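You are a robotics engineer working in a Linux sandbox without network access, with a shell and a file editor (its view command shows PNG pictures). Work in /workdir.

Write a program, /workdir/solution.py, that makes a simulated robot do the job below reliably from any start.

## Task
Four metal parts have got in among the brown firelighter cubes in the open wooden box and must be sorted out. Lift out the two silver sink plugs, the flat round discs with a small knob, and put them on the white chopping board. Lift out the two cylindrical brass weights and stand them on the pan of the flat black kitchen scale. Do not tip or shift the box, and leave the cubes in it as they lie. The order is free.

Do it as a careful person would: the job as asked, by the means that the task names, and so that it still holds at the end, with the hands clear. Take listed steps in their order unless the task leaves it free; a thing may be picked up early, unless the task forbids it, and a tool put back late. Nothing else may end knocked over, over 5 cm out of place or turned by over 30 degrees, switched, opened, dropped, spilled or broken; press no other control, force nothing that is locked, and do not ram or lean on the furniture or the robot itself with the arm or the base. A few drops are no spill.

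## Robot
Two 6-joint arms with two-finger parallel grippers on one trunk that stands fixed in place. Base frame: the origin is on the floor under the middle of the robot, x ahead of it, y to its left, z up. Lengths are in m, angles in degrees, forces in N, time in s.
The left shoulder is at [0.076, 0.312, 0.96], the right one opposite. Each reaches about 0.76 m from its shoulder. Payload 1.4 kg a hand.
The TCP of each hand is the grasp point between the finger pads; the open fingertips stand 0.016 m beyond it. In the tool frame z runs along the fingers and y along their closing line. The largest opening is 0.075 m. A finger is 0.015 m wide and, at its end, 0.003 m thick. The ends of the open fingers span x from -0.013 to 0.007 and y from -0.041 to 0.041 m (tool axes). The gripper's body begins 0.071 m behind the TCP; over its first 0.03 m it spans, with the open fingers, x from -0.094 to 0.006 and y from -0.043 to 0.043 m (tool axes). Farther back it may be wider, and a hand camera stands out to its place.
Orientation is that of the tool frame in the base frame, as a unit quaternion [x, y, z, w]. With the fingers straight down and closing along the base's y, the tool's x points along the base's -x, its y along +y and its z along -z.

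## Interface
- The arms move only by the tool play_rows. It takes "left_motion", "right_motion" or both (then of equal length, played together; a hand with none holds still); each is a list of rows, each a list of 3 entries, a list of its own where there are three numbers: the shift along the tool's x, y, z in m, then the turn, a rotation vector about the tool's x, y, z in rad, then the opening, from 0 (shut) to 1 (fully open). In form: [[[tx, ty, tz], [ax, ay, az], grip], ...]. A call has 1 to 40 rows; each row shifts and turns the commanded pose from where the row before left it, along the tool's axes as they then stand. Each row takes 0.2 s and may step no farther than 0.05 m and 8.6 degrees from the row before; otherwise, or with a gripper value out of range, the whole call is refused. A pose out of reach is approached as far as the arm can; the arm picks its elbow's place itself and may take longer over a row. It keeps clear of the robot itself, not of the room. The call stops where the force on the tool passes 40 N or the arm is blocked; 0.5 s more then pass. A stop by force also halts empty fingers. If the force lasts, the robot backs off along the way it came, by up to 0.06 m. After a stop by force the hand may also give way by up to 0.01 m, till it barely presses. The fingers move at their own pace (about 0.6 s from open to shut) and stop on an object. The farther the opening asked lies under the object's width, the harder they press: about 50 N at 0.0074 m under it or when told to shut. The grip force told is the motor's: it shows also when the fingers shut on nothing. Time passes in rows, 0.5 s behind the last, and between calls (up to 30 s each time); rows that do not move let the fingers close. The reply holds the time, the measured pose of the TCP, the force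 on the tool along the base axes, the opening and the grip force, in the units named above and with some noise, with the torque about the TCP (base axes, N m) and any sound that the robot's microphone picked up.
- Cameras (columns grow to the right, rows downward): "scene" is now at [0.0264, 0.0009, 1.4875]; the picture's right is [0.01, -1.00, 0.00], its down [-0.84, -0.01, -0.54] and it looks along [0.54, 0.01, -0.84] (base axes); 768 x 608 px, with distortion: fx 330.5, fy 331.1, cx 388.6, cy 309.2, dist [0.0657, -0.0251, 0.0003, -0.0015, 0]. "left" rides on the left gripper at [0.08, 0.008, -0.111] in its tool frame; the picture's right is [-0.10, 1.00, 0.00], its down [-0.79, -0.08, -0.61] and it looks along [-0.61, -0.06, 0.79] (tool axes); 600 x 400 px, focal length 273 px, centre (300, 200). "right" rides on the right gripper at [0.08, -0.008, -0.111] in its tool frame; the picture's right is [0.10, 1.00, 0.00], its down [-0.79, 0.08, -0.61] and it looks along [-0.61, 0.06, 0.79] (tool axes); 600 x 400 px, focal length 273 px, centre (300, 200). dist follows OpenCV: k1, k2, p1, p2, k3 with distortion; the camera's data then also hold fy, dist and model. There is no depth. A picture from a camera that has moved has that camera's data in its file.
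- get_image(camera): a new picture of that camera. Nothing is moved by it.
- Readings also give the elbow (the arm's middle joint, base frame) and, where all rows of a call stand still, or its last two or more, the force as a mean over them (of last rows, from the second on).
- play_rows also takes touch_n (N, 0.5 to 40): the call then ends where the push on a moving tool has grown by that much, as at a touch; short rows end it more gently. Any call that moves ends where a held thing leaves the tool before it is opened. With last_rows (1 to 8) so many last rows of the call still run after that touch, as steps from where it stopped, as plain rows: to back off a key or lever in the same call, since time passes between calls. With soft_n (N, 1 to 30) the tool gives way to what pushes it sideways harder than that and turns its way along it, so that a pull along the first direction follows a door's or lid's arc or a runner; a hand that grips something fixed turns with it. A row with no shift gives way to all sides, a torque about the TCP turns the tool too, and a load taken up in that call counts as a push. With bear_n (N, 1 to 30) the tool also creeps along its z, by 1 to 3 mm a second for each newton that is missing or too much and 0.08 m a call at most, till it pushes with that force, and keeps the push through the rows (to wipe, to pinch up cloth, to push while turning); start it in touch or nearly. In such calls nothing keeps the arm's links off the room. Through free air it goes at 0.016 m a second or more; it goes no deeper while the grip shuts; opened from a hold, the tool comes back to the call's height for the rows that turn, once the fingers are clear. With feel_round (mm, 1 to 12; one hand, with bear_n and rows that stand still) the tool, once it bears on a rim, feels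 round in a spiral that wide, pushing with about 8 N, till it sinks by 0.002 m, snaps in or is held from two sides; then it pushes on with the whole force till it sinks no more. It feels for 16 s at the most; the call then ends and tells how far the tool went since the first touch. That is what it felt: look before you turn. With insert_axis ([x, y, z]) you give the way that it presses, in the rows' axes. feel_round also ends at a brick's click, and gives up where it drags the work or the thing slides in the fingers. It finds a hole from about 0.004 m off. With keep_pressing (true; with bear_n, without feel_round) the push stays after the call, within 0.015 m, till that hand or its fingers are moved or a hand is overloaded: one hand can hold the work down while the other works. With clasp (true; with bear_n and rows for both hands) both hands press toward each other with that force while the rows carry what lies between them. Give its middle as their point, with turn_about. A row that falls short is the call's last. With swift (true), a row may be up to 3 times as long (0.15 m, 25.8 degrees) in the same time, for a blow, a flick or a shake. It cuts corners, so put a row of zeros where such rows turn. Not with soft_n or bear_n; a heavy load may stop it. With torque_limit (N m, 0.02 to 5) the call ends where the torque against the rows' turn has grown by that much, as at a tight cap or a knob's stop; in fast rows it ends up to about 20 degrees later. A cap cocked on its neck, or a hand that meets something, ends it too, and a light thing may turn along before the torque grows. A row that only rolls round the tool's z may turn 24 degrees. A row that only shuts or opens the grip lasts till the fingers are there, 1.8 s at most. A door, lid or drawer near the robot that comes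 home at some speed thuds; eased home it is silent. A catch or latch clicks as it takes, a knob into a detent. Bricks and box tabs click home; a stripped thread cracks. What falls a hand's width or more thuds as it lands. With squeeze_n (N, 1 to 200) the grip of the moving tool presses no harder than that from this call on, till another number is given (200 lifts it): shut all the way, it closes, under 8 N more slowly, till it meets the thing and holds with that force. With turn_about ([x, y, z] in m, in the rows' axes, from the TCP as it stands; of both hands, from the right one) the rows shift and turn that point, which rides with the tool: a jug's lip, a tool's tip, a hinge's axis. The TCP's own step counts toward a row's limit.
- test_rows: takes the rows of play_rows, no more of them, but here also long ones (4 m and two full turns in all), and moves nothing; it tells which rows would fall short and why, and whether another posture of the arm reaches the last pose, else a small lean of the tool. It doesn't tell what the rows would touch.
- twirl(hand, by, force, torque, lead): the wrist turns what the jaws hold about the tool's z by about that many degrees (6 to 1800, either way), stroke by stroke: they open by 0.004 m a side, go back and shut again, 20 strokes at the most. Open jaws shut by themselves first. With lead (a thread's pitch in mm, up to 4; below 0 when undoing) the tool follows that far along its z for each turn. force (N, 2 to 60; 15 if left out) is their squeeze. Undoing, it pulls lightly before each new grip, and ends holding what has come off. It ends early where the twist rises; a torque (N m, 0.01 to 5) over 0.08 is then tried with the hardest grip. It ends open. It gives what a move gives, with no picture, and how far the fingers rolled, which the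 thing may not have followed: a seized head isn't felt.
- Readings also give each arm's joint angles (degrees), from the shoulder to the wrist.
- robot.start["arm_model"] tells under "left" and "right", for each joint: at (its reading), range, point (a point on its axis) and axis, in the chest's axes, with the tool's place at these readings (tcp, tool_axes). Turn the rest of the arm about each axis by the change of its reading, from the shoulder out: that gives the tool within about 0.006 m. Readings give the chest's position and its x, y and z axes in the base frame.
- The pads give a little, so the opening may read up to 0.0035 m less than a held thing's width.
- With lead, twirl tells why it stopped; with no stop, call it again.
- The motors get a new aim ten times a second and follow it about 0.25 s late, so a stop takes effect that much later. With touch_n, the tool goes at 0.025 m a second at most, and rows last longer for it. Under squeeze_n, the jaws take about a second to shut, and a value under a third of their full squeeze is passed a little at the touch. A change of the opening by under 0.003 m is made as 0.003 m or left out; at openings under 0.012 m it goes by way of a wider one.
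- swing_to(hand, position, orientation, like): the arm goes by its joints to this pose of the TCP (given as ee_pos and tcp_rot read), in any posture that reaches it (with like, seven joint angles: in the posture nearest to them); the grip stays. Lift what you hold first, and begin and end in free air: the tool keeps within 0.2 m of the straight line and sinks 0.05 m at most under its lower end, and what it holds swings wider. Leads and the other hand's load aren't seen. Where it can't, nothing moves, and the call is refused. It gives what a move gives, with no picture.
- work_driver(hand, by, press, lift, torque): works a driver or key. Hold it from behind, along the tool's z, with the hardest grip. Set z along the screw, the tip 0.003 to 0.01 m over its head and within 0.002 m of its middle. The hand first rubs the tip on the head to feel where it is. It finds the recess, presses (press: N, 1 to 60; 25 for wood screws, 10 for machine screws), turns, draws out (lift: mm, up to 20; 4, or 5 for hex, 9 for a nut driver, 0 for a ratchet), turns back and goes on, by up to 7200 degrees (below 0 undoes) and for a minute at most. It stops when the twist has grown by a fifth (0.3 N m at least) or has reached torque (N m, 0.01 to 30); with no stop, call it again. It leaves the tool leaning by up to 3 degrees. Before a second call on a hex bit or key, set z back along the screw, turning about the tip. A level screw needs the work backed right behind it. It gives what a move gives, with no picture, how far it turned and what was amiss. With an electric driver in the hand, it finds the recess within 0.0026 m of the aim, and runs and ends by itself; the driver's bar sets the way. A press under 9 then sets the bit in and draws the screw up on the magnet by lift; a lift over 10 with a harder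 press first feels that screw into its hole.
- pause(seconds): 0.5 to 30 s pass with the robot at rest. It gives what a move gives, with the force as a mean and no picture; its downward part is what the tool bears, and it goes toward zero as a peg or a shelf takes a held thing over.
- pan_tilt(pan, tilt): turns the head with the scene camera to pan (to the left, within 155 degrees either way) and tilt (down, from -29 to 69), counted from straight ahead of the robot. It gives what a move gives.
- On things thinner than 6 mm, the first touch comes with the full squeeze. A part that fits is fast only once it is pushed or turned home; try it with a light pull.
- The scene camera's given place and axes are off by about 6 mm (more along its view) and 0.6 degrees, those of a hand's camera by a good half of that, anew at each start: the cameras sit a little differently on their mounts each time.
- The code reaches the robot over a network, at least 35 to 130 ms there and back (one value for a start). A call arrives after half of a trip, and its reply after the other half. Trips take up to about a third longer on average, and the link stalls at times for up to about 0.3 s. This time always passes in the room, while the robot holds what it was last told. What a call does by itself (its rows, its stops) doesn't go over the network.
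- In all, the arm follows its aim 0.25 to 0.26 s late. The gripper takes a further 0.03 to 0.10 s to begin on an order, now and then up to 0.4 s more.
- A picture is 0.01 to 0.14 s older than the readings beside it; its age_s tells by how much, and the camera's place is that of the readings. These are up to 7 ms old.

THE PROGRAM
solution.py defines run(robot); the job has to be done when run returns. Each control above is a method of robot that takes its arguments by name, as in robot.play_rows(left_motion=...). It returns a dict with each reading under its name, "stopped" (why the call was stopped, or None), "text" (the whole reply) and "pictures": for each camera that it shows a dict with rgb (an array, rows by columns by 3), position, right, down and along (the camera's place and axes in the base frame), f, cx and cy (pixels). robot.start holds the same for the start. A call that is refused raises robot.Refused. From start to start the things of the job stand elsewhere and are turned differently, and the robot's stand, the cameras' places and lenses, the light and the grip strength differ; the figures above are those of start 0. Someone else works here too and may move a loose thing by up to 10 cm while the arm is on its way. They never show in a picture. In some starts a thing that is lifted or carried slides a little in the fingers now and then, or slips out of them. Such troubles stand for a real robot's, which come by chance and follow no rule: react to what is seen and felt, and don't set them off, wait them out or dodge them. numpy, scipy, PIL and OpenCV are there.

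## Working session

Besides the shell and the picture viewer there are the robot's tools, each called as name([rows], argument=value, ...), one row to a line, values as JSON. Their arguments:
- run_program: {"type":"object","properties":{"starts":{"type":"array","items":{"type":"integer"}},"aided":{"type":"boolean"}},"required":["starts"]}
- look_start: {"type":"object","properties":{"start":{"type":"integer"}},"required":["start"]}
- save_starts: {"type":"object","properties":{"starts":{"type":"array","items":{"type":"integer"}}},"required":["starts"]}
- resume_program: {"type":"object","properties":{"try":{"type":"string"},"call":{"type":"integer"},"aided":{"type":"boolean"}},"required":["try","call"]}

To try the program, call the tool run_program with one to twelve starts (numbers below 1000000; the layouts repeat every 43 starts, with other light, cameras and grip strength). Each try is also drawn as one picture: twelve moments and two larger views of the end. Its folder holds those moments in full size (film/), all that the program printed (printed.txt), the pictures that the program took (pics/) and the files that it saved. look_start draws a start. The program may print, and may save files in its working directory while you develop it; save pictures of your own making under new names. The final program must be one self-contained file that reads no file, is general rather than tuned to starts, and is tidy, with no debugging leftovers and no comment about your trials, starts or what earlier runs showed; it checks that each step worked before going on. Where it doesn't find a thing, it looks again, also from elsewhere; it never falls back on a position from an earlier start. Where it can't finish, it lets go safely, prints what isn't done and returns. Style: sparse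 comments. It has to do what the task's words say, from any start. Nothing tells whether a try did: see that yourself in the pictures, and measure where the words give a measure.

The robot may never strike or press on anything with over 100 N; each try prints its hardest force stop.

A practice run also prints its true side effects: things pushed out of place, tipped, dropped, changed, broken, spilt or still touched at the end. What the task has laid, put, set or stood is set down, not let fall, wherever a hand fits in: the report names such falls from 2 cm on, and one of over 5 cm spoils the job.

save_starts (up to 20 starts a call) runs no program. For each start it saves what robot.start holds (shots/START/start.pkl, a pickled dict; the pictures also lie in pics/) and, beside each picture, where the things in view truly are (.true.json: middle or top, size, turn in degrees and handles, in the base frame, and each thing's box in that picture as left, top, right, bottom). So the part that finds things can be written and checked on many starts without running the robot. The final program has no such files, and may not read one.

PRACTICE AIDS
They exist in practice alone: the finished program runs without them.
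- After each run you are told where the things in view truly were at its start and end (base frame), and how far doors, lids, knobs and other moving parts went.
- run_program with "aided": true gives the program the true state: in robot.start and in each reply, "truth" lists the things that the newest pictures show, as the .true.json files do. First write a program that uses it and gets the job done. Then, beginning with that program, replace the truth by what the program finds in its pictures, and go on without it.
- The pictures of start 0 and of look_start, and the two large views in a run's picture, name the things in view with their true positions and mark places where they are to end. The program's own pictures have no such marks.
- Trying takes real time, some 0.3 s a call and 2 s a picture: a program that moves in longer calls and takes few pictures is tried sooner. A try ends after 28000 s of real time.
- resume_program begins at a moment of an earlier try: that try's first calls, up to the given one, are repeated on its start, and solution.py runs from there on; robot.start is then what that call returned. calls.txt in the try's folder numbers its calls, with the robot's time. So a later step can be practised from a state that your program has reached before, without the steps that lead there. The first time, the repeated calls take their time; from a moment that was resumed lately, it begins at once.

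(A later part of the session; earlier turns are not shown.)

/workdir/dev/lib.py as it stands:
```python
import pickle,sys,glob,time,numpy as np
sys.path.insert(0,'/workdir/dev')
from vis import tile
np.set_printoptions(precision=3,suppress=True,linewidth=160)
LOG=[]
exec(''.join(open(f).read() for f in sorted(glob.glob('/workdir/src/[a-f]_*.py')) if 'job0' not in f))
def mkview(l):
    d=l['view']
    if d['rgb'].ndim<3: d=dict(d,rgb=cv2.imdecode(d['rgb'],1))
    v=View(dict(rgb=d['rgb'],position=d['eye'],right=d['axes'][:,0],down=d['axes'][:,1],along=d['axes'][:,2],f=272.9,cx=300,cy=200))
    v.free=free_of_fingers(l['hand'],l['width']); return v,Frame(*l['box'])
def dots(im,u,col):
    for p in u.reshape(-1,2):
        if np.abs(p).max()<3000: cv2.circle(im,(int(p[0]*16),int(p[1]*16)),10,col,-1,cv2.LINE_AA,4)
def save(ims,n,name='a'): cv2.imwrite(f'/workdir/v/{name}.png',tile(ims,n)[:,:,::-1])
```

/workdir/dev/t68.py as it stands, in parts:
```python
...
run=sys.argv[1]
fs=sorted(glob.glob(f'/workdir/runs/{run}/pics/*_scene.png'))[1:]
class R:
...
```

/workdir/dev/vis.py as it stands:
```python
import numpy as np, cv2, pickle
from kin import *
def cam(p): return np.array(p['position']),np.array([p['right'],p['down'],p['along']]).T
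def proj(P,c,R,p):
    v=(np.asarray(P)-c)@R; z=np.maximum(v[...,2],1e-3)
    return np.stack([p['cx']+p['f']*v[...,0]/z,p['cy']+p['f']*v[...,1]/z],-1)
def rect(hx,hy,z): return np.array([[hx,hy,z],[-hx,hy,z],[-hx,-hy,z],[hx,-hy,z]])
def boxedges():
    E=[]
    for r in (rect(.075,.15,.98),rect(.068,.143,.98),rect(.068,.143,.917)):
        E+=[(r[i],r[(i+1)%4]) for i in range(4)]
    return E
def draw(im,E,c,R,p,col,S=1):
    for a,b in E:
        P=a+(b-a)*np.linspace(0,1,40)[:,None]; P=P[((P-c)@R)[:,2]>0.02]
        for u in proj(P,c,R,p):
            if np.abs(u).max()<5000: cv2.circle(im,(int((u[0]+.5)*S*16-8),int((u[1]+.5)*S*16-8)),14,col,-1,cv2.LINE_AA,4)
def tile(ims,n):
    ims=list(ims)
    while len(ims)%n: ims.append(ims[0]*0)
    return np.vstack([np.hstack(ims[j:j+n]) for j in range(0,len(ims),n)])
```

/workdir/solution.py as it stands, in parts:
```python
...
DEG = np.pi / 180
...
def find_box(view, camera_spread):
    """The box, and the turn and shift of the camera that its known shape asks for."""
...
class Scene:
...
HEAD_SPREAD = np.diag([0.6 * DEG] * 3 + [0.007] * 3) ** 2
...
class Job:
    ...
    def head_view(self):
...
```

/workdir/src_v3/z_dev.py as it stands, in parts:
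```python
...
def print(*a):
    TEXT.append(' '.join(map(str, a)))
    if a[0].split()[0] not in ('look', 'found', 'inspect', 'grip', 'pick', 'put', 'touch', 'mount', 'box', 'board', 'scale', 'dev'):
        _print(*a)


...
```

run_program(starts=[210,211,212,213,214,215,216,217,218,219,220,221])

```text
start 210: the program ran to its end; ended at 669 s after 482 calls; force stops 0; side effects: none; picture: runs/047_start210/film.png
truly, at the start (base frame, m): plug middle [0.446, 0.178, 0.93], turned 90.0 degrees; chopping board top [0.665, -0.242, 0.919], turned 90.0 degrees; plug middle [0.486, -0.018, 0.93], turned 90.0 degrees; two hundred gram weight middle [0.466, 0.05, 0.94], turned 90.0 degrees; kitchen scale pan top [0.656, 0.062, 0.928], turned 180.0 degrees; hundred gram weight middle [0.466, 0.11, 0.935], turned 90.0 degrees; firelighter cube middle [0.511, 0.18, 0.926], turned 90.0 degrees; kindling box middle [0.466, 0.08, 0.945], turned -180.0 degrees; firelighter cube middle [0.421, 0.05, 0.926], turned 90.0 degrees; firelighter cube middle [0.511, 0.11, 0.926], turned 90.0 degrees; kitchen scale tare button middle [0.601, 0.166, 0.929], slid to -0.0 (shut 0.0, open 0.002); chopping board middle [0.665, -0.242, 0.914], turned 87.0 degrees; island chest top drawer middle [0.66, -0.166, 0.785], slid to 0.0 (shut 0.0, open 0.44); kitchen scale middle [0.656, 0.08, 0.919], turned 180.0 degrees; island chest second drawer middle [0.66, -0.166, 0.655], slid to 0.0 (shut 0.0, open 0.44)
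truly, at the end (base frame, m): plug middle [0.563, -0.177, 0.932], turned -18.0 degrees; chopping board top [0.665, -0.242, 0.919], turned 90.0 degrees; plug middle [0.557, -0.287, 0.932], turned 36.0 degrees; two hundred gram weight middle [0.628, 0.086, 0.951], turned 84.0 degrees; kitchen scale pan top [0.656, 0.062, 0.928], turned -180.0 degrees; hundred gram weight middle [0.626, 0.03, 0.946], turned 85.0 degrees; firelighter cube middle [0.511, 0.18, 0.926], turned 90.0 degrees; kindling box middle [0.466, 0.08, 0.945], turned -180.0 degrees; firelighter cube middle [0.511, 0.11, 0.926], turned 90.0 degrees; firelighter cube middle [0.421, 0.05, 0.926], turned 90.0 degrees
truly, parts that move: kitchen scale tare button slides from 0 (shut) to 2 (open) mm: -0 at the start, -0 to -0 on the way, -0 at the end; island chest top drawer slides from 0 (shut) to 440 (open) mm: 0 at the start, 0 to 0 on the way, 0 at the end; island chest second drawer slides from 0 (shut) to 440 (open) mm: 0 at the start, 0 to 0 on the way, 0 at the end
The plug has to be tried again: it is not in the fingers.
The small weight has to be tried again: the left arm stopped: stopped in row 2 (left hand): the held thing left the tool; the commanded pose is now the measured one.

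start 211: the program ran to its end; ended at 612 s after 430 calls; force stops 0; side effects: none; picture: runs/047_start211/film.png
truly, at the start (base frame, m): plug middle [0.47, 0.312, 0.93], turned 90.0 degrees; chopping board top [0.717, -0.17, 0.919], turned 158.0 degrees; plug middle [0.51, 0.116, 0.93], turned 90.0 degrees; two hundred gram weight middle [0.49, 0.184, 0.94], turned 90.0 degrees; kitchen scale pan top [0.68, 0.196, 0.928], turned -180.0 degrees; hundred gram weight middle [0.49, 0.244, 0.935], turned 90.0 degrees; firelighter cube middle [0.535, 0.314, 0.926], turned 90.0 degrees; firelighter cube middle [0.445, 0.184, 0.926], turned 90.0 degrees; kindling box middle [0.49, 0.214, 0.945], turned -180.0 degrees; firelighter cube middle [0.535, 0.244, 0.926], turned 90.0 degrees
truly, at the end (base frame, m): plug middle [0.62, -0.233, 0.932], turned 7.0 degrees; chopping board top [0.717, -0.17, 0.919], turned 158.0 degrees; plug middle [0.665, -0.14, 0.932], turned 51.0 degrees; two hundred gram weight middle [0.655, 0.166, 0.951], turned 86.0 degrees; kitchen scale pan top [0.68, 0.196, 0.928], turned -180.0 degrees; hundred gram weight middle [0.652, 0.224, 0.946], turned 90.0 degrees; firelighter cube middle [0.535, 0.314, 0.926], turned 90.0 degrees; firelighter cube middle [0.445, 0.184, 0.926], turned 90.0 degrees; kindling box middle [0.49, 0.214, 0.945], turned -180.0 degrees; firelighter cube middle [0.535, 0.244, 0.926], turned 90.0 degrees; kitchen scale tare button middle [0.625, 0.3, 0.929], slid to -0.0 (shut 0.0, open 0.002)
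truly, parts that move: kitchen scale tare button slides from 0 (shut) to 2 (open) mm: -0 at the start, -0 to -0 on the way, -0 at the end; island chest top drawer slides from 0 (shut) to 440 (open) mm: 0 at the start, 0 to 0 on the way, 0 at the end
The plug has to be tried again: it is not in the fingers.

start 212: the program ran to its end; ended at 672 s after 434 calls; force stops 0; side effects: none; picture: runs/047_start212/film.png
truly, at the start (base frame, m): plug middle [0.412, 0.178, 0.93], turned 90.0 degrees; chopping board top [0.603, -0.261, 0.919], turned 88.0 degrees; plug middle [0.452, -0.018, 0.93], turned 90.0 degrees; two hundred gram weight middle [0.432, 0.05, 0.94], turned 90.0 degrees; kitchen scale pan top [0.622, 0.062, 0.928], turned 180.0 degrees; hundred gram weight middle [0.432, 0.11, 0.935], turned 90.0 degrees; firelighter cube middle [0.477, 0.18, 0.926], turned 90.0 degrees; kindling box middle [0.432, 0.08, 0.945], turned -180.0 degrees; firelighter cube middle [0.477, 0.11, 0.926], turned 90.0 degrees; firelighter cube middle [0.387, 0.05, 0.926], turned 90.0 degrees; kitchen scale tare button middle [0.567, 0.166, 0.929], slid to -0.0 (shut 0.0, open 0.002); chopping board middle [0.603, -0.261, 0.914], turned 85.0 degrees; kitchen scale middle [0.622, 0.08, 0.919], turned 180.0 degrees; island chest second drawer middle [0.66, -0.166, 0.655], slid to 0.0 (shut 0.0, open 0.44)
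truly, at the end (base frame, m): plug middle [0.505, -0.193, 0.932], turned 14.0 degrees; chopping board top [0.604, -0.261, 0.919], turned 88.0 degrees; plug middle [0.494, -0.304, 0.932], turned 21.0 degrees; two hundred gram weight middle [0.596, 0.091, 0.951], turned 95.0 degrees; kitchen scale pan top [0.622, 0.062, 0.928], turned -180.0 degrees; hundred gram weight middle [0.592, 0.032, 0.946], turned 63.0 degrees; firelighter cube middle [0.477, 0.18, 0.926], turned 90.0 degrees; chopping board middle [0.604, -0.261, 0.914], turned 85.0 degrees; firelighter cube middle [0.477, 0.11, 0.926], turned 90.0 degrees; kindling box middle [0.432, 0.08, 0.945], turned -180.0 degrees; kitchen scale tare button middle [0.567, 0.166, 0.929], slid to -0.0 (shut 0.0, open 0.002); firelighter cube middle [0.388, 0.053, 0.926], turned 89.0 degrees
truly, parts that move: kitchen scale tare button slides from 0 (shut) to 2 (open) mm: -0 at the start, -0 to -0 on the way, -0 at the end; island chest second drawer slides from 0 (shut) to 440 (open) mm: 0 at the start, 0 to 0 on the way, 0 at the end
The small weight has to be tried again: the hand is off its course.

start 213: the program ran to its end; ended at 638 s after 480 calls; force stops 0; side effects: none; picture: runs/047_start213/film.png
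truly, at the start (base frame, m): plug middle [0.47, 0.264, 0.93], turned 90.0 degrees; chopping board top [0.737, -0.185, 0.919], turned 178.0 degrees; plug middle [0.51, 0.068, 0.93], turned 90.0 degrees; two hundred gram weight middle [0.49, 0.136, 0.94], turned 90.0 degrees; kitchen scale pan top [0.68, 0.148, 0.928], turned 180.0 degrees; hundred gram weight middle [0.49, 0.196, 0.935], turned 90.0 degrees; firelighter cube middle [0.535, 0.266, 0.926], turned 90.0 degrees; island chest top drawer middle [0.61, -0.116, 0.785], slid to 0.0 (shut 0.0, open 0.44); firelighter cube middle [0.445, 0.136, 0.926], turned 90.0 degrees; kindling box middle [0.49, 0.166, 0.945], turned -180.0 degrees; firelighter cube middle [0.535, 0.196, 0.926], turned 90.0 degrees; chopping board middle [0.737, -0.185, 0.914], turned 175.0 degrees; island chest second drawer middle [0.61, -0.116, 0.655], slid to 0.0 (shut 0.0, open 0.44)
truly, at the end (base frame, m): plug middle [0.679, -0.175, 0.932], turned 47.0 degrees; chopping board top [0.737, -0.185, 0.919], turned 178.0 degrees; plug middle [0.676, -0.281, 0.932], turned 93.0 degrees; two hundred gram weight middle [0.654, 0.117, 0.951], turned 78.0 degrees; kitchen scale pan top [0.68, 0.148, 0.928], turned -180.0 degrees; hundred gram weight middle [0.65, 0.178, 0.946], turned 86.0 degrees; firelighter cube middle [0.535, 0.266, 0.926], turned 90.0 degrees; kindling box middle [0.49, 0.166, 0.945], turned -180.0 degrees; firelighter cube middle [0.445, 0.136, 0.926], turned 90.0 degrees; firelighter cube middle [0.535, 0.196, 0.926], turned 90.0 degrees; kitchen scale tare button middle [0.625, 0.252, 0.929], slid to -0.0 (shut 0.0, open 0.002)
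truly, parts that move: island chest top drawer slides from 0 (shut) to 440 (open) mm: 0 at the start, 0 to 0 on the way, 0 at the end; island chest second drawer slides from 0 (shut) to 440 (open) mm: 0 at the start, 0 to 0 on the way, 0 at the end; kitchen scale tare button slides from 0 (shut) to 2 (open) mm: -0 at the start, -0 to -0 on the way, -0 at the end
The large weight has to be tried again: it is not in the fingers.
The plug has to be tried again: the right arm stopped: stopped in row 2 (right hand): the held thing left the tool; the commanded pose is now the measured one.

start 214: the program ran to its end; ended at 973 s after 662 calls; force stops 0; side effects: none; picture: runs/047_start214/film.png
truly, at the start (base frame, m): plug middle [0.524, 0.028, 0.93], turned 90.0 degrees; chopping board top [0.729, -0.385, 0.919], turned 90.0 degrees; plug middle [0.564, -0.168, 0.93], turned 90.0 degrees; two hundred gram weight middle [0.544, -0.1, 0.94], turned 90.0 degrees; kitchen scale pan top [0.734, -0.088, 0.928], turned 180.0 degrees; hundred gram weight middle [0.544, -0.04, 0.935], turned 90.0 degrees; firelighter cube middle [0.589, 0.03, 0.926], turned 90.0 degrees
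truly, at the end (base frame, m): plug middle [0.625, -0.323, 0.932], turned 84.0 degrees; chopping board top [0.729, -0.385, 0.919], turned 90.0 degrees; plug middle [0.622, -0.431, 0.932], turned 91.0 degrees; two hundred gram weight middle [0.692, -0.116, 0.951], turned 100.0 degrees; kitchen scale pan top [0.734, -0.088, 0.928], turned -180.0 degrees; hundred gram weight middle [0.692, -0.072, 0.946], turned -4.0 degrees
truly, parts that move: kitchen scale tare button slides from 0 (shut) to 2 (open) mm: -0 at the start, -0 to -0 on the way, -0 at the end; island chest top drawer slides from 0 (shut) to 440 (open) mm: 0 at the start, 0 to 0 on the way, 0 at the end; island chest second drawer slides from 0 (shut) to 440 (open) mm: 0 at the start, 0 to 0 on the way, 0 at the end
The plug has to be tried again: it is not in the fingers.
The small weight has to be tried again: the right arm stopped: stopped in row 3 (right hand): the held thing left the tool; the commanded pose is now the measured one.
The small weight has to be tried again: the hand is blocked.
The small weight has to be tried again: it is not in the fingers.
The box has moved.
The small weight has to be tried again: the hand is blocked.
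The small weight has to be tried again: the hand is blocked.

start 215: the program ran to its end; ended at 739 s after 441 calls; force stops 0; side effects: sink drain1 plug tipped; sink drain1 plug was dropped, not set down; plug was let fall 7 cm into its place; picture: runs/047_start215/film.png
truly, at the start (base frame, m): plug middle [0.47, 0.264, 0.93], turned 90.0 degrees; chopping board top [0.675, -0.149, 0.919], turned 90.0 degrees; plug middle [0.51, 0.068, 0.93], turned 90.0 degrees; two hundred gram weight middle [0.49, 0.136, 0.94], turned 90.0 degrees; kitchen scale pan top [0.68, 0.148, 0.928], turned 180.0 degrees; hundred gram weight middle [0.49, 0.196, 0.935], turned 90.0 degrees; firelighter cube middle [0.535, 0.266, 0.926], turned 90.0 degrees; chopping board middle [0.675, -0.149, 0.914], turned 87.0 degrees; kindling box middle [0.49, 0.166, 0.945], turned -180.0 degrees; firelighter cube middle [0.535, 0.196, 0.926], turned 90.0 degrees
truly, at the end (base frame, m): plug middle [0.555, -0.079, 0.939], turned -52.0 degrees; chopping board top [0.675, -0.149, 0.919], turned 90.0 degrees; plug middle [0.572, -0.088, 0.932], turned 80.0 degrees; two hundred gram weight middle [0.657, 0.115, 0.951], turned 78.0 degrees; kitchen scale pan top [0.68, 0.148, 0.928], turned -180.0 degrees; hundred gram weight middle [0.654, 0.175, 0.946], turned 85.0 degrees; firelighter cube middle [0.535, 0.266, 0.926], turned 90.0 degrees; kindling box middle [0.49, 0.166, 0.945], turned -180.0 degrees; firelighter cube middle [0.445, 0.136, 0.926], turned 90.0 degrees; firelighter cube middle [0.535, 0.196, 0.926], turned 90.0 degrees; kitchen scale tare button middle [0.625, 0.252, 0.929], slid to -0.0 (shut 0.0, open 0.002)
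truly, parts that move: kitchen scale tare button slides from 0 (shut) to 2 (open) mm: -0 at the start, -0 to -0 on the way, -0 at the end; island chest top drawer slides from 0 (shut) to 440 (open) mm: 0 at the start, 0 to 0 on the way, 0 at the end; island chest second drawer slides from 0 (shut) to 440 (open) mm: 0 at the start, 0 to 0 on the way, 0 at the end; island chest third drawer slides from 0 (shut) to 440 (open) mm: 0 at the start, 0 to 0 on the way, 0 at the end
The plug has to be tried again: the right arm stopped: stopped in row 10 (right hand): the held thing left the tool; the commanded pose is now the measured one.
Not done: a plug is not on the board.
Not done: a plug is not on the board.

start 216: the program ran to its end; ended at 396 s after 300 calls; force stops 0; side effects: none; picture: runs/047_start216/film.png
truly, at the start (base frame, m): plug middle [0.381, 0.228, 0.93], turned 90.0 degrees; chopping board top [0.49, -0.215, 0.919], turned -79.0 degrees; plug middle [0.421, 0.032, 0.93], turned 90.0 degrees; two hundred gram weight middle [0.401, 0.1, 0.94], turned 90.0 degrees; kitchen scale pan top [0.591, 0.112, 0.928], turned 180.0 degrees; hundred gram weight middle [0.401, 0.16, 0.935], turned 90.0 degrees; firelighter cube middle [0.446, 0.23, 0.926], turned 90.0 degrees; kindling box middle [0.401, 0.13, 0.945], turned -180.0 degrees; firelighter cube middle [0.446, 0.16, 0.926], turned 90.0 degrees; firelighter cube middle [0.356, 0.1, 0.926], turned 90.0 degrees; kitchen scale tare button middle [0.536, 0.216, 0.929], slid to -0.0 (shut 0.0, open 0.002); kitchen scale middle [0.591, 0.13, 0.919], turned 180.0 degrees; chopping board middle [0.49, -0.215, 0.914], turned -82.0 degrees
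truly, at the end (base frame, m): plug middle [0.378, -0.175, 0.932], turned 18.0 degrees; chopping board top [0.49, -0.215, 0.919], turned -79.0 degrees; plug middle [0.443, -0.276, 0.932], turned 28.0 degrees; two hundred gram weight middle [0.558, 0.081, 0.951], turned 97.0 degrees; kitchen scale pan top [0.591, 0.112, 0.928], turned -180.0 degrees; hundred gram weight middle [0.559, 0.141, 0.946], turned 95.0 degrees; firelighter cube middle [0.446, 0.23, 0.926], turned 90.0 degrees; chopping board middle [0.49, -0.215, 0.914], turned -82.0 degrees; firelighter cube middle [0.446, 0.16, 0.926], turned 90.0 degrees; kindling box middle [0.401, 0.13, 0.945], turned 180.0 degrees; kitchen scale tare button middle [0.536, 0.216, 0.929], slid to -0.0 (shut 0.0, open 0.002); firelighter cube middle [0.356, 0.1, 0.926], turned 90.0 degrees
truly, parts that move: kitchen scale tare button slides from 0 (shut) to 2 (open) mm: -0 at the start, -0 to -0 on the way, -0 at the end; island chest top drawer slides from 0 (shut) to 440 (open) mm: 0 at the start, 0 to 0 on the way, 0 at the end

start 217: the program ran to its end; ended at 622 s after 450 calls; force stops 0; side effects: none; picture: runs/047_start217/film.png
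truly, at the start (base frame, m): plug middle [0.47, 0.302, 0.93], turned 90.0 degrees; chopping board top [0.695, -0.116, 0.919], turned 82.0 degrees; plug middle [0.51, 0.106, 0.93], turned 90.0 degrees; two hundred gram weight middle [0.49, 0.174, 0.94], turned 90.0 degrees; kitchen scale pan top [0.68, 0.186, 0.928], turned -180.0 degrees; hundred gram weight middle [0.49, 0.234, 0.935], turned 90.0 degrees; firelighter cube middle [0.535, 0.304, 0.926], turned 90.0 degrees; kindling box middle [0.49, 0.204, 0.945], turned -180.0 degrees; island chest top drawer middle [0.61, -0.116, 0.785], slid to 0.0 (shut 0.0, open 0.44); firelighter cube middle [0.535, 0.234, 0.926], turned 90.0 degrees; chopping board middle [0.695, -0.116, 0.914], turned 79.0 degrees; island chest second drawer middle [0.61, -0.116, 0.655], slid to 0.0 (shut 0.0, open 0.44); kitchen scale tare button middle [0.625, 0.29, 0.929], slid to -0.0 (shut 0.0, open 0.002)
truly, at the end (base frame, m): plug middle [0.553, -0.148, 0.932], turned 33.0 degrees; chopping board top [0.695, -0.116, 0.919], turned 81.0 degrees; plug middle [0.596, -0.04, 0.932], turned 91.0 degrees; two hundred gram weight middle [0.655, 0.214, 0.951], turned 91.0 degrees; kitchen scale pan top [0.68, 0.186, 0.928], turned -180.0 degrees; hundred gram weight middle [0.653, 0.155, 0.946], turned 67.0 degrees; firelighter cube middle [0.535, 0.304, 0.926], turned 90.0 degrees; kindling box middle [0.49, 0.204, 0.945], turned -180.0 degrees; firelighter cube middle [0.445, 0.174, 0.926], turned 90.0 degrees; firelighter cube middle [0.535, 0.234, 0.926], turned 90.0 degrees; kitchen scale tare button middle [0.625, 0.29, 0.929], slid to -0.0 (shut 0.0, open 0.002)
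truly, parts that move: island chest top drawer slides from 0 (shut) to 440 (open) mm: 0 at the start, 0 to 0 on the way, 0 at the end; island chest second drawer slides from 0 (shut) to 440 (open) mm: 0 at the start, 0 to 0 on the way, 0 at the end; kitchen scale tare button slides from 0 (shut) to 2 (open) mm: -0 at the start, -0 to -0 on the way, -0 at the end
The small weight has to be tried again: it is not in the fingers.

start 218: the program ran to its end; ended at 562 s after 414 calls; force stops 0; side effects: none; picture: runs/047_start218/film.png
truly, at the start (base frame, m): plug middle [0.47, 0.27, 0.93], turned 90.0 degrees; chopping board top [0.684, -0.257, 0.919], turned -179.0 degrees; plug middle [0.51, 0.074, 0.93], turned 90.0 degrees; two hundred gram weight middle [0.49, 0.142, 0.94], turned 90.0 degrees; kitchen scale pan top [0.68, 0.154, 0.928], turned -180.0 degrees; hundred gram weight middle [0.49, 0.202, 0.935], turned 90.0 degrees; firelighter cube middle [0.445, 0.142, 0.926], turned 90.0 degrees; kindling box middle [0.49, 0.172, 0.945], turned -180.0 degrees; firelighter cube middle [0.535, 0.272, 0.926], turned 90.0 degrees; firelighter cube middle [0.535, 0.202, 0.926], turned 90.0 degrees; kitchen scale tare button middle [0.625, 0.258, 0.929], slid to -0.0 (shut 0.0, open 0.002); kitchen scale middle [0.68, 0.172, 0.919], turned -180.0 degrees
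truly, at the end (base frame, m): plug middle [0.628, -0.196, 0.932], turned 42.0 degrees; chopping board top [0.684, -0.257, 0.919], turned -179.0 degrees; plug middle [0.633, -0.302, 0.932], turned 90.0 degrees; two hundred gram weight middle [0.651, 0.183, 0.951], turned 91.0 degrees; kitchen scale pan top [0.68, 0.154, 0.928], turned -180.0 degrees; hundred gram weight middle [0.655, 0.123, 0.946], turned 95.0 degrees; firelighter cube middle [0.535, 0.272, 0.926], turned 90.0 degrees; kindling box middle [0.49, 0.172, 0.945], turned -180.0 degrees; firelighter cube middle [0.445, 0.142, 0.926], turned 90.0 degrees; firelighter cube middle [0.535, 0.202, 0.926], turned 90.0 degrees; kitchen scale tare button middle [0.625, 0.258, 0.929], slid to -0.0 (shut 0.0, open 0.002)
truly, parts that move: kitchen scale tare button slides from 0 (shut) to 2 (open) mm: -0 at the start, -0 to -0 on the way, -0 at the end; island chest top drawer slides from 0 (shut) to 440 (open) mm: 0 at the start, 0 to 0 on the way, 0 at the end
The small weight has to be tried again: the left arm stopped: stopped in row 2 (left hand): the held thing left the tool; the commanded pose is now the measured one.

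start 219: the program ran to its end; ended at 510 s after 360 calls; force stops 0; side effects: none; picture: runs/047_start219/film.png
truly, at the start (base frame, m): plug middle [0.47, 0.224, 0.93], turned 90.0 degrees; chopping board top [0.72, -0.266, 0.919], turned 28.0 degrees; plug middle [0.51, 0.028, 0.93], turned 90.0 degrees; two hundred gram weight middle [0.49, 0.096, 0.94], turned 90.0 degrees; kitchen scale pan top [0.68, 0.108, 0.928], turned -180.0 degrees; hundred gram weight middle [0.49, 0.156, 0.935], turned 90.0 degrees; firelighter cube middle [0.535, 0.226, 0.926], turned 90.0 degrees; firelighter cube middle [0.445, 0.096, 0.926], turned 90.0 degrees; kindling box middle [0.49, 0.126, 0.945], turned -180.0 degrees; firelighter cube middle [0.535, 0.156, 0.926], turned 90.0 degrees; kitchen scale tare button middle [0.625, 0.212, 0.929], slid to -0.0 (shut 0.0, open 0.002); kitchen scale middle [0.68, 0.126, 0.919], turned -180.0 degrees
truly, at the end (base frame, m): plug middle [0.671, -0.278, 0.932], turned 65.0 degrees; chopping board top [0.72, -0.266, 0.919], turned 28.0 degrees; plug middle [0.625, -0.184, 0.932], turned 114.0 degrees; two hundred gram weight middle [0.652, 0.075, 0.951], turned 71.0 degrees; kitchen scale pan top [0.68, 0.108, 0.928], turned -180.0 degrees; hundred gram weight middle [0.652, 0.135, 0.946], turned 78.0 degrees; firelighter cube middle [0.535, 0.226, 0.926], turned 90.0 degrees; kindling box middle [0.49, 0.126, 0.945], turned -180.0 degrees; firelighter cube middle [0.535, 0.156, 0.926], turned 90.0 degrees; firelighter cube middle [0.445, 0.096, 0.926], turned 90.0 degrees; kitchen scale tare button middle [0.625, 0.212, 0.929], slid to -0.0 (shut 0.0, open 0.002)
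truly, parts that move: kitchen scale tare button slides from 0 (shut) to 2 (open) mm: -0 at the start, -0 to -0 on the way, -0 at the end; island chest top drawer slides from 0 (shut) to 440 (open) mm: 0 at the start, 0 to 0 on the way, 0 at the end

start 220: the program ran to its end; ended at 580 s after 439 calls; force stops 0; side effects: none; picture: runs/047_start220/film.png
truly, at the start (base frame, m): plug middle [0.47, 0.251, 0.93], turned 90.0 degrees; chopping board top [0.696, -0.185, 0.919], turned 82.0 degrees; plug middle [0.51, 0.055, 0.93], turned 90.0 degrees; two hundred gram weight middle [0.49, 0.123, 0.94], turned 90.0 degrees; kitchen scale pan top [0.68, 0.135, 0.928], turned 180.0 degrees; hundred gram weight middle [0.49, 0.183, 0.935], turned 90.0 degrees; firelighter cube middle [0.535, 0.253, 0.926], turned 90.0 degrees; chopping board middle [0.696, -0.185, 0.914], turned 79.0 degrees; kindling box middle [0.49, 0.153, 0.945], turned -180.0 degrees; island chest top drawer middle [0.61, -0.066, 0.785], slid to 0.0 (shut 0.0, open 0.44); firelighter cube middle [0.535, 0.183, 0.926], turned 90.0 degrees
truly, at the end (base frame, m): plug middle [0.606, -0.106, 0.932], turned 105.0 degrees; chopping board top [0.696, -0.185, 0.919], turned 81.0 degrees; plug middle [0.584, -0.217, 0.932], turned 115.0 degrees; two hundred gram weight middle [0.65, 0.104, 0.951], turned 67.0 degrees; kitchen scale pan top [0.68, 0.135, 0.928], turned -180.0 degrees; hundred gram weight middle [0.649, 0.164, 0.946], turned 84.0 degrees; firelighter cube middle [0.535, 0.253, 0.926], turned 90.0 degrees; kindling box middle [0.49, 0.153, 0.945], turned -180.0 degrees; firelighter cube middle [0.535, 0.183, 0.926], turned 90.0 degrees; kitchen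 scale tare button middle [0.625, 0.239, 0.929], slid to -0.0 (shut 0.0, open 0.002)
truly, parts that move: island chest top drawer slides from 0 (shut) to 440 (open) mm: 0 at the start, 0 to 0 on the way, 0 at the end; kitchen scale tare button slides from 0 (shut) to 2 (open) mm: -0 at the start, -0 to -0 on the way, -0 at the end; island chest second drawer slides from 0 (shut) to 440 (open) mm: 0 at the start, 0 to 0 on the way, 0 at the end
The plug has to be tried again: it is not in the fingers.

start 221: the program ran to its end; ended at 485 s after 370 calls; force stops 0; side effects: none; picture: runs/047_start221/film.png
truly, at the start (base frame, m): plug middle [0.52, 0.21, 0.93], turned 90.0 degrees; chopping board top [0.682, -0.185, 0.919], turned 96.0 degrees; plug middle [0.56, 0.014, 0.93], turned 90.0 degrees; two hundred gram weight middle [0.54, 0.082, 0.94], turned 90.0 degrees; kitchen scale pan top [0.73, 0.094, 0.928], turned -180.0 degrees; hundred gram weight middle [0.54, 0.142, 0.935], turned 90.0 degrees; firelighter cube middle [0.585, 0.212, 0.926], turned 90.0 degrees; kindling box middle [0.54, 0.112, 0.945], turned -180.0 degrees; firelighter cube middle [0.585, 0.142, 0.926], turned 90.0 degrees; kitchen scale tare button middle [0.675, 0.198, 0.929], slid to -0.0 (shut 0.0, open 0.002); chopping board middle [0.682, -0.185, 0.914], turned 93.0 degrees; island chest top drawer middle [0.66, -0.066, 0.785], slid to 0.0 (shut 0.0, open 0.44)
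truly, at the end (base frame, m): plug middle [0.632, -0.237, 0.932], turned 78.0 degrees; chopping board top [0.682, -0.185, 0.919], turned 96.0 degrees; plug middle [0.571, -0.132, 0.932], turned 82.0 degrees; two hundred gram weight middle [0.689, 0.064, 0.951], turned 75.0 degrees; kitchen scale pan top [0.73, 0.094, 0.928], turned -180.0 degrees; hundred gram weight middle [0.688, 0.121, 0.946], turned 84.0 degrees; firelighter cube middle [0.585, 0.212, 0.926], turned 90.0 degrees; kindling box middle [0.54, 0.112, 0.945], turned -180.0 degrees; firelighter cube middle [0.495, 0.082, 0.926], turned 90.0 degrees
truly, parts that move: kitchen scale tare button slides from 0 (shut) to 2 (open) mm: -0 at the start, -0 to -0 on the way, -0 at the end; island chest top drawer slides from 0 (shut) to 440 (open) mm: 0 at the start, 0 to 0 on the way, 0 at the end; island chest second drawer slides from 0 (shut) to 440 (open) mm: 0 at the start, 0 to 0 on the way, 0 at the end; island chest third drawer slides from 0 (shut) to 440 (open) mm: 0 at the start, 0 to 0 on the way, 0 at the end
```

```bash
cd /workdir; md5sum solution.py; grep -n "DEV\|SEED\|truth" solution.py; cd dev; cat > t70.py <<'E'
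from lib import *
import lib, json
from PIL import Image
lib.slim=lambda v:None
def load(p):
    d=json.load(open(p.replace('.png','.json'))); d['rgb']=np.array(Image.open(p).convert('RGB')); return d
class R:
    def get_image(s,camera): return dict(pictures=dict(scene=load(s.p)))
for run in sys.argv[1:]:
    fs=sorted(glob.glob(f'/workdir/runs/{run}/pics/*_scene.png'))[1:]
    j=Job.__new__(Job); j.robot=R(); j.scene=Scene(); j.head_error=None; b0=None; line=run
    for p in fs if '214' in run else (fs[0],fs[-1]):
        j.robot.p=p; v=j.head_view(); b=find_box(v,HEAD_SPREAD*1e-4)[0]; b0=b0 or b
        line+=f' | {p[-13:-10]} '+('-' if b is None else f'{((b.origin-b0.origin)[:2]*1000).round(1)} {((b.yaw-b0.yaw)/DEG+90)%180-90:.1f}deg s{b.score:.2f}')
    print(line.replace(' | ','\n   ') if '214' in run else line)
E
python t70.py 047_start21{0,1,2,3,4,5,6,7,8,9} 047_start22{0,1} 2>&1 | grep -v "^box"
python - <<'E'
import numpy as np
D={210:((.665,-.242,87),[(.563,-.177),(.557,-.287)],(.656,.062),[(.628,.086),(.626,.03)]),
211:((.717,-.17,155),[(.62,-.233),(.665,-.14)],(.68,.196),[(.655,.166),(.652,.224)]),
212:((.604,-.261,85),[(.505,-.193),(.494,-.304)],(.622,.062),[(.596,.091),(.592,.032)]),
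213:((.737,-.185,175),[(.679,-.175),(.676,-.281)],(.68,.148),[(.654,.117),(.65,.178)]),
214:((.729,-.385,87),[(.625,-.323),(.622,-.431)],(.734,-.088),[(.692,-.116),(.692,-.072)]),
216:((.49,-.215,-82),[(.378,-.175),(.443,-.276)],(.591,.112),[(.558,.081),(.559,.141)]),
217:((.695,-.116,78),[(.553,-.148),(.596,-.04)],(.68,.186),[(.655,.214),(.653,.155)]),
218:((.684,-.257,178),[(.628,-.196),(.633,-.302)],(.68,.154),[(.651,.183),(.655,.123)]),
219:((.72,-.266,25),[(.671,-.278),(.625,-.184)],(.68,.108),[(.652,.075),(.652,.135)]),
220:((.696,-.185,78),[(.606,-.106),(.584,-.217)],(.68,.135),[(.65,.104),(.649,.164)]),
221:((.682,-.185,93),[(.632,-.237),(.571,-.132)],(.73,.094),[(.689,.064),(.688,.121)])}
for k,(b,P,s,W) in D.items():
    a=np.radians(b[2]); R=np.array([[np.cos(a),-np.sin(a)],[np.sin(a),np.cos(a)]])
    m=[(np.array([.125,.175])-np.abs((np.array(p)-b[:2])@R)).min()-.034 for p in P]
    w=[(np.array([.073,.07])-np.abs(np.array(p)-s)).min()-r for p,r in zip(W,(.0155,.012))]
    print(k,'margin to edge, mm: plugs',np.round(np.array(m)*1000),'weights',np.round(np.array(w)*1000))
E
```

```text
acd6b7f40f3ce825776184ffaf4a71db  solution.py
699:        """How far the nearest joint, as read or in truth, is from its limit."""
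047_start210 | 007 [0. 0.] 0.0deg s1.00 | 520 [-0.1 -0.1] 0.0deg s1.00
047_start211 | 007 [0. 0.] 0.0deg s1.00 | 462 [-0.  0.] 0.0deg s0.99
047_start212 | 007 [0. 0.] 0.0deg s0.84 | 465 [ 0.2 -0.2] 0.0deg s0.81
047_start213 | 007 [0. 0.] 0.0deg s1.00 | 517 [-0.2 -0. ] -0.1deg s1.00
047_start214
   007 [0. 0.] 0.0deg s1.00
   008 [ 0. -0.] 0.0deg s1.00
   069 [ 0.1 -0. ] 0.0deg s1.00
   145 [0.1 0. ] -0.1deg s0.99
   174 [0.2 0.1] -0.0deg s1.00
   215 [0.1 0.1] -0.0deg s0.99
   244 [0.  0.1] -0.0deg s0.99
   291 [0.  0.1] -0.1deg s0.99
   319 [0.1 0. ] -0.0deg s1.00
   359 [0.1 0.1] -0.0deg s1.00
   410 [0.2 0.1] -0.0deg s1.00
   466 [-1.8 10.5] 0.3deg s1.00
   508 [-1.8 10.5] 0.2deg s1.00
   549 [-1.7 10.5] 0.2deg s1.00
   604 -
   633 [-1.2 10.8] 0.1deg s1.00
   672 [-1.3 10.7] 0.1deg s0.98
   697 [-1.2 10.9] 0.1deg s1.00
047_start215 | 007 [0. 0.] 0.0deg s1.00 | 448 [0.1 0. ] 0.1deg s1.00
047_start216 | 007 [0. 0.] 0.0deg s1.00 | 328 [-0.2  0.1] 0.0deg s1.00
047_start217 | 007 [0. 0.] 0.0deg s1.00 | 486 [-0.1  0. ] 0.0deg s1.00
047_start218 | 007 [0. 0.] 0.0deg s1.00 | 446 [-0.  0.] -0.0deg s1.00
047_start219 | 007 [0. 0.] 0.0deg s1.00 | 394 [-0.1  0.1] -0.0deg s1.00
047_start220 | 007 [0. 0.] 0.0deg s1.00 | 474 [-0.4 -0. ] -0.1deg s1.00
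047_start221 | 007 [0. 0.] 0.0deg s1.00 | 403 [ 0.1 -0. ] 0.1deg s0.98
210 margin to edge, mm: plugs [31. 36.] weights [29. 26.]
211 margin to edge, mm: plugs [30. 31.] weights [25. 30.]
212 margin to edge, mm: plugs [32. 35.] weights [26. 28.]
213 margin to edge, mm: plugs [32. 39.] weights [24. 28.]
214 margin to edge, mm: plugs [34. 37.] weights [15. 19.]
216 margin to edge, mm: plugs [36. 37.] weights [24. 29.]
217 margin to edge, mm: plugs [ 9. 28.] weights [27. 27.]
218 margin to edge, mm: plugs [33. 42.] weights [26. 27.]
219 margin to edge, mm: plugs [42. 27.] weights [22. 31.]
220 margin to edge, mm: plugs [32. 36.] weights [23. 29.]
221 margin to edge, mm: plugs [42. 32.] weights [16. 19.]
```

View /workdir/runs/047_start214/film.png

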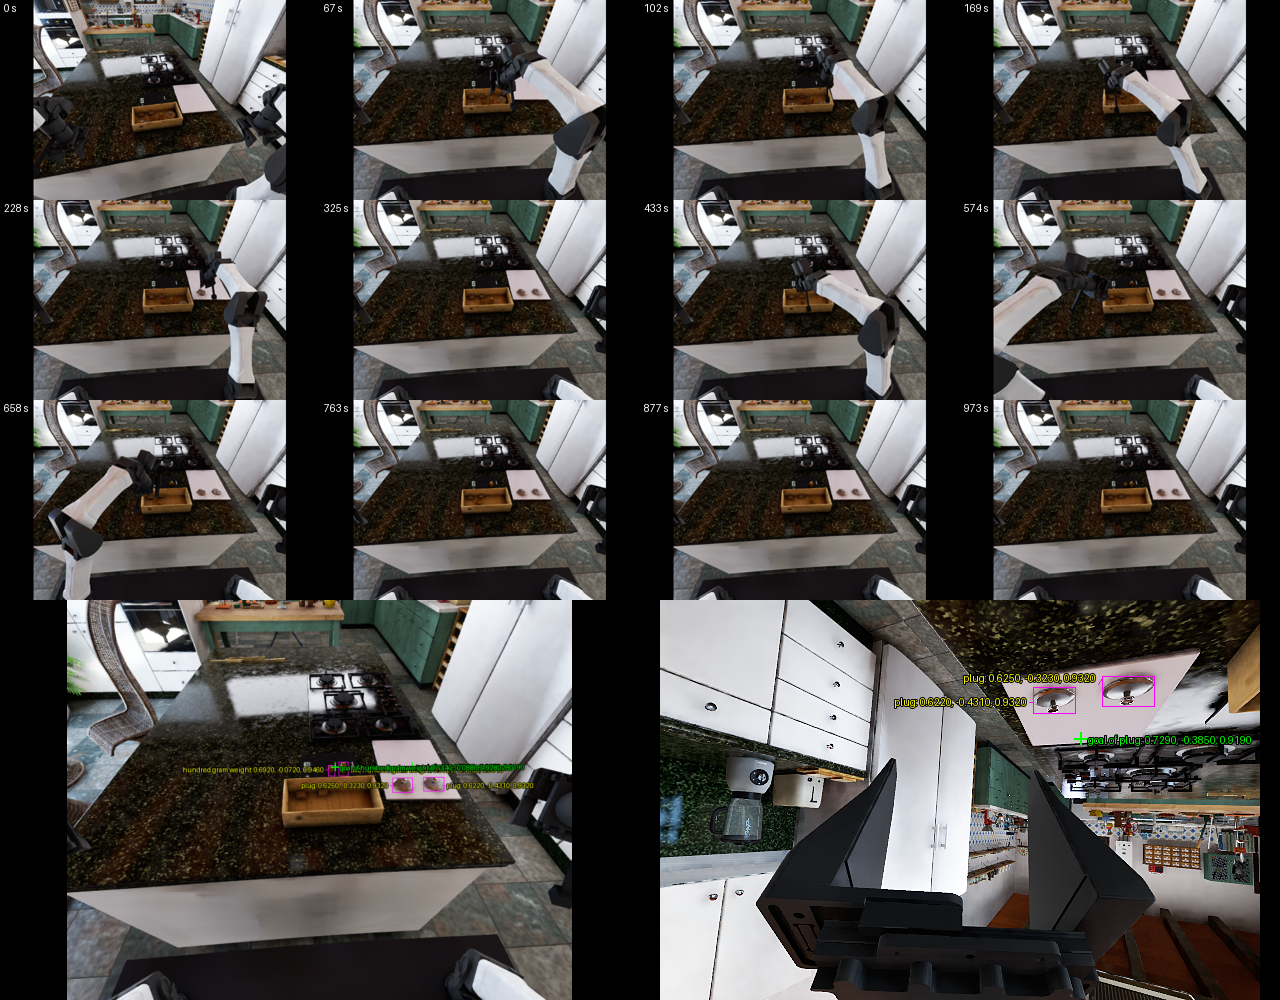

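View /workdir/runs/047_start215/film.png

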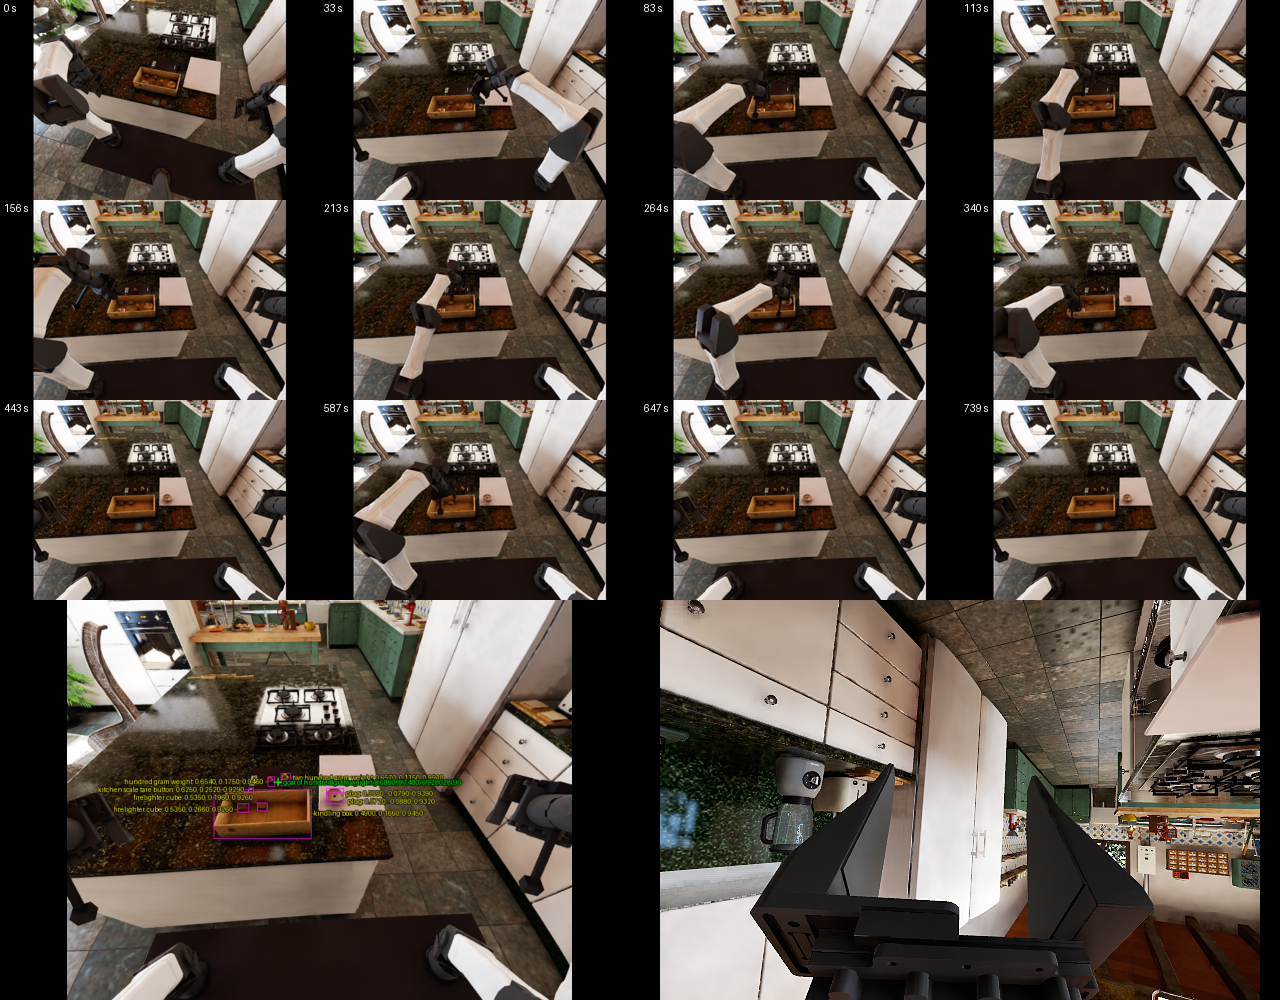

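```bash
cd /workdir; md5sum solution.py; wc -l solution.py; ls; ls dev | head -100; cat dev/t70.py
```

```text
acd6b7f40f3ce825776184ffaf4a71db  solution.py
1409 solution.py
dev
pics
runs
shots
solution.py
src
src_v1
src_v2
src_v3
start0
v
__pycache__
ed.py
exp1.py
exp2.py
exp3.py
exp4.py
exp5.py
exp6.py
exp7.py
fallen.pkl
fb.py
fb0.py
fb1.py
fb2.py
fing.pkl
fit.py
hb.py
hb2.py
hb3.py
hb4.py
kin.py
kin0.py
layouts.py
lg.sh
lg5.sh
lib.py
m1.py
m2.py
m3.py
m4.py
m5.py
m6.py
mk5.sh
mk6.sh
plan0.py
res1.pkl
t1.py
t10.py
t11.py
t12.py
t13.py
t14.py
t15.py
t16.py
t17.py
t18.py
t19.py
t2.py
t20.py
t21.py
t21b.py
t22.py
t23.py
t24.py
t25.py
t26.py
t27.py
t28.py
t29.py
t3.py
t30.py
t31.py
t32.py
t33.py
t4.py
t40.py
t41.py
t42.py
t43.py
t44.py
t45.py
t46.py
t47.py
t48.py
t49.py
t5.py
t50.py
t51.py
t6.py
t60.py
t61.py
t62.py
t63.py
t64.py
t65.py
t66.py
t67.py
t68.py
t69.py
t7.py
t70.py
t8.py
t9.py
upright.pkl
util.py
vis.py
from lib import *
import lib, json
from PIL import Image
lib.slim=lambda v:None
def load(p):
    d=json.load(open(p.replace('.png','.json'))); d['rgb']=np.array(Image.open(p).convert('RGB')); return d
class R:
    def get_image(s,camera): return dict(pictures=dict(scene=load(s.p)))
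for run in sys.argv[1:]:
    fs=sorted(glob.glob(f'/workdir/runs/{run}/pics/*_scene.png'))[1:]
    j=Job.__new__(Job); j.robot=R(); j.scene=Scene(); j.head_error=None; b0=None; line=run
    for p in fs if '214' in run else (fs[0],fs[-1]):
        j.robot.p=p; v=j.head_view(); b=find_box(v,HEAD_SPREAD*1e-4)[0]; b0=b0 or b
        line+=f' | {p[-13:-10]} '+('-' if b is None else f'{((b.origin-b0.origin)[:2]*1000).round(1)} {((b.yaw-b0.yaw)/DEG+90)%180-90:.1f}deg s{b.score:.2f}')
    print(line.replace(' | ','\n   ') if '214' in run else line)
```

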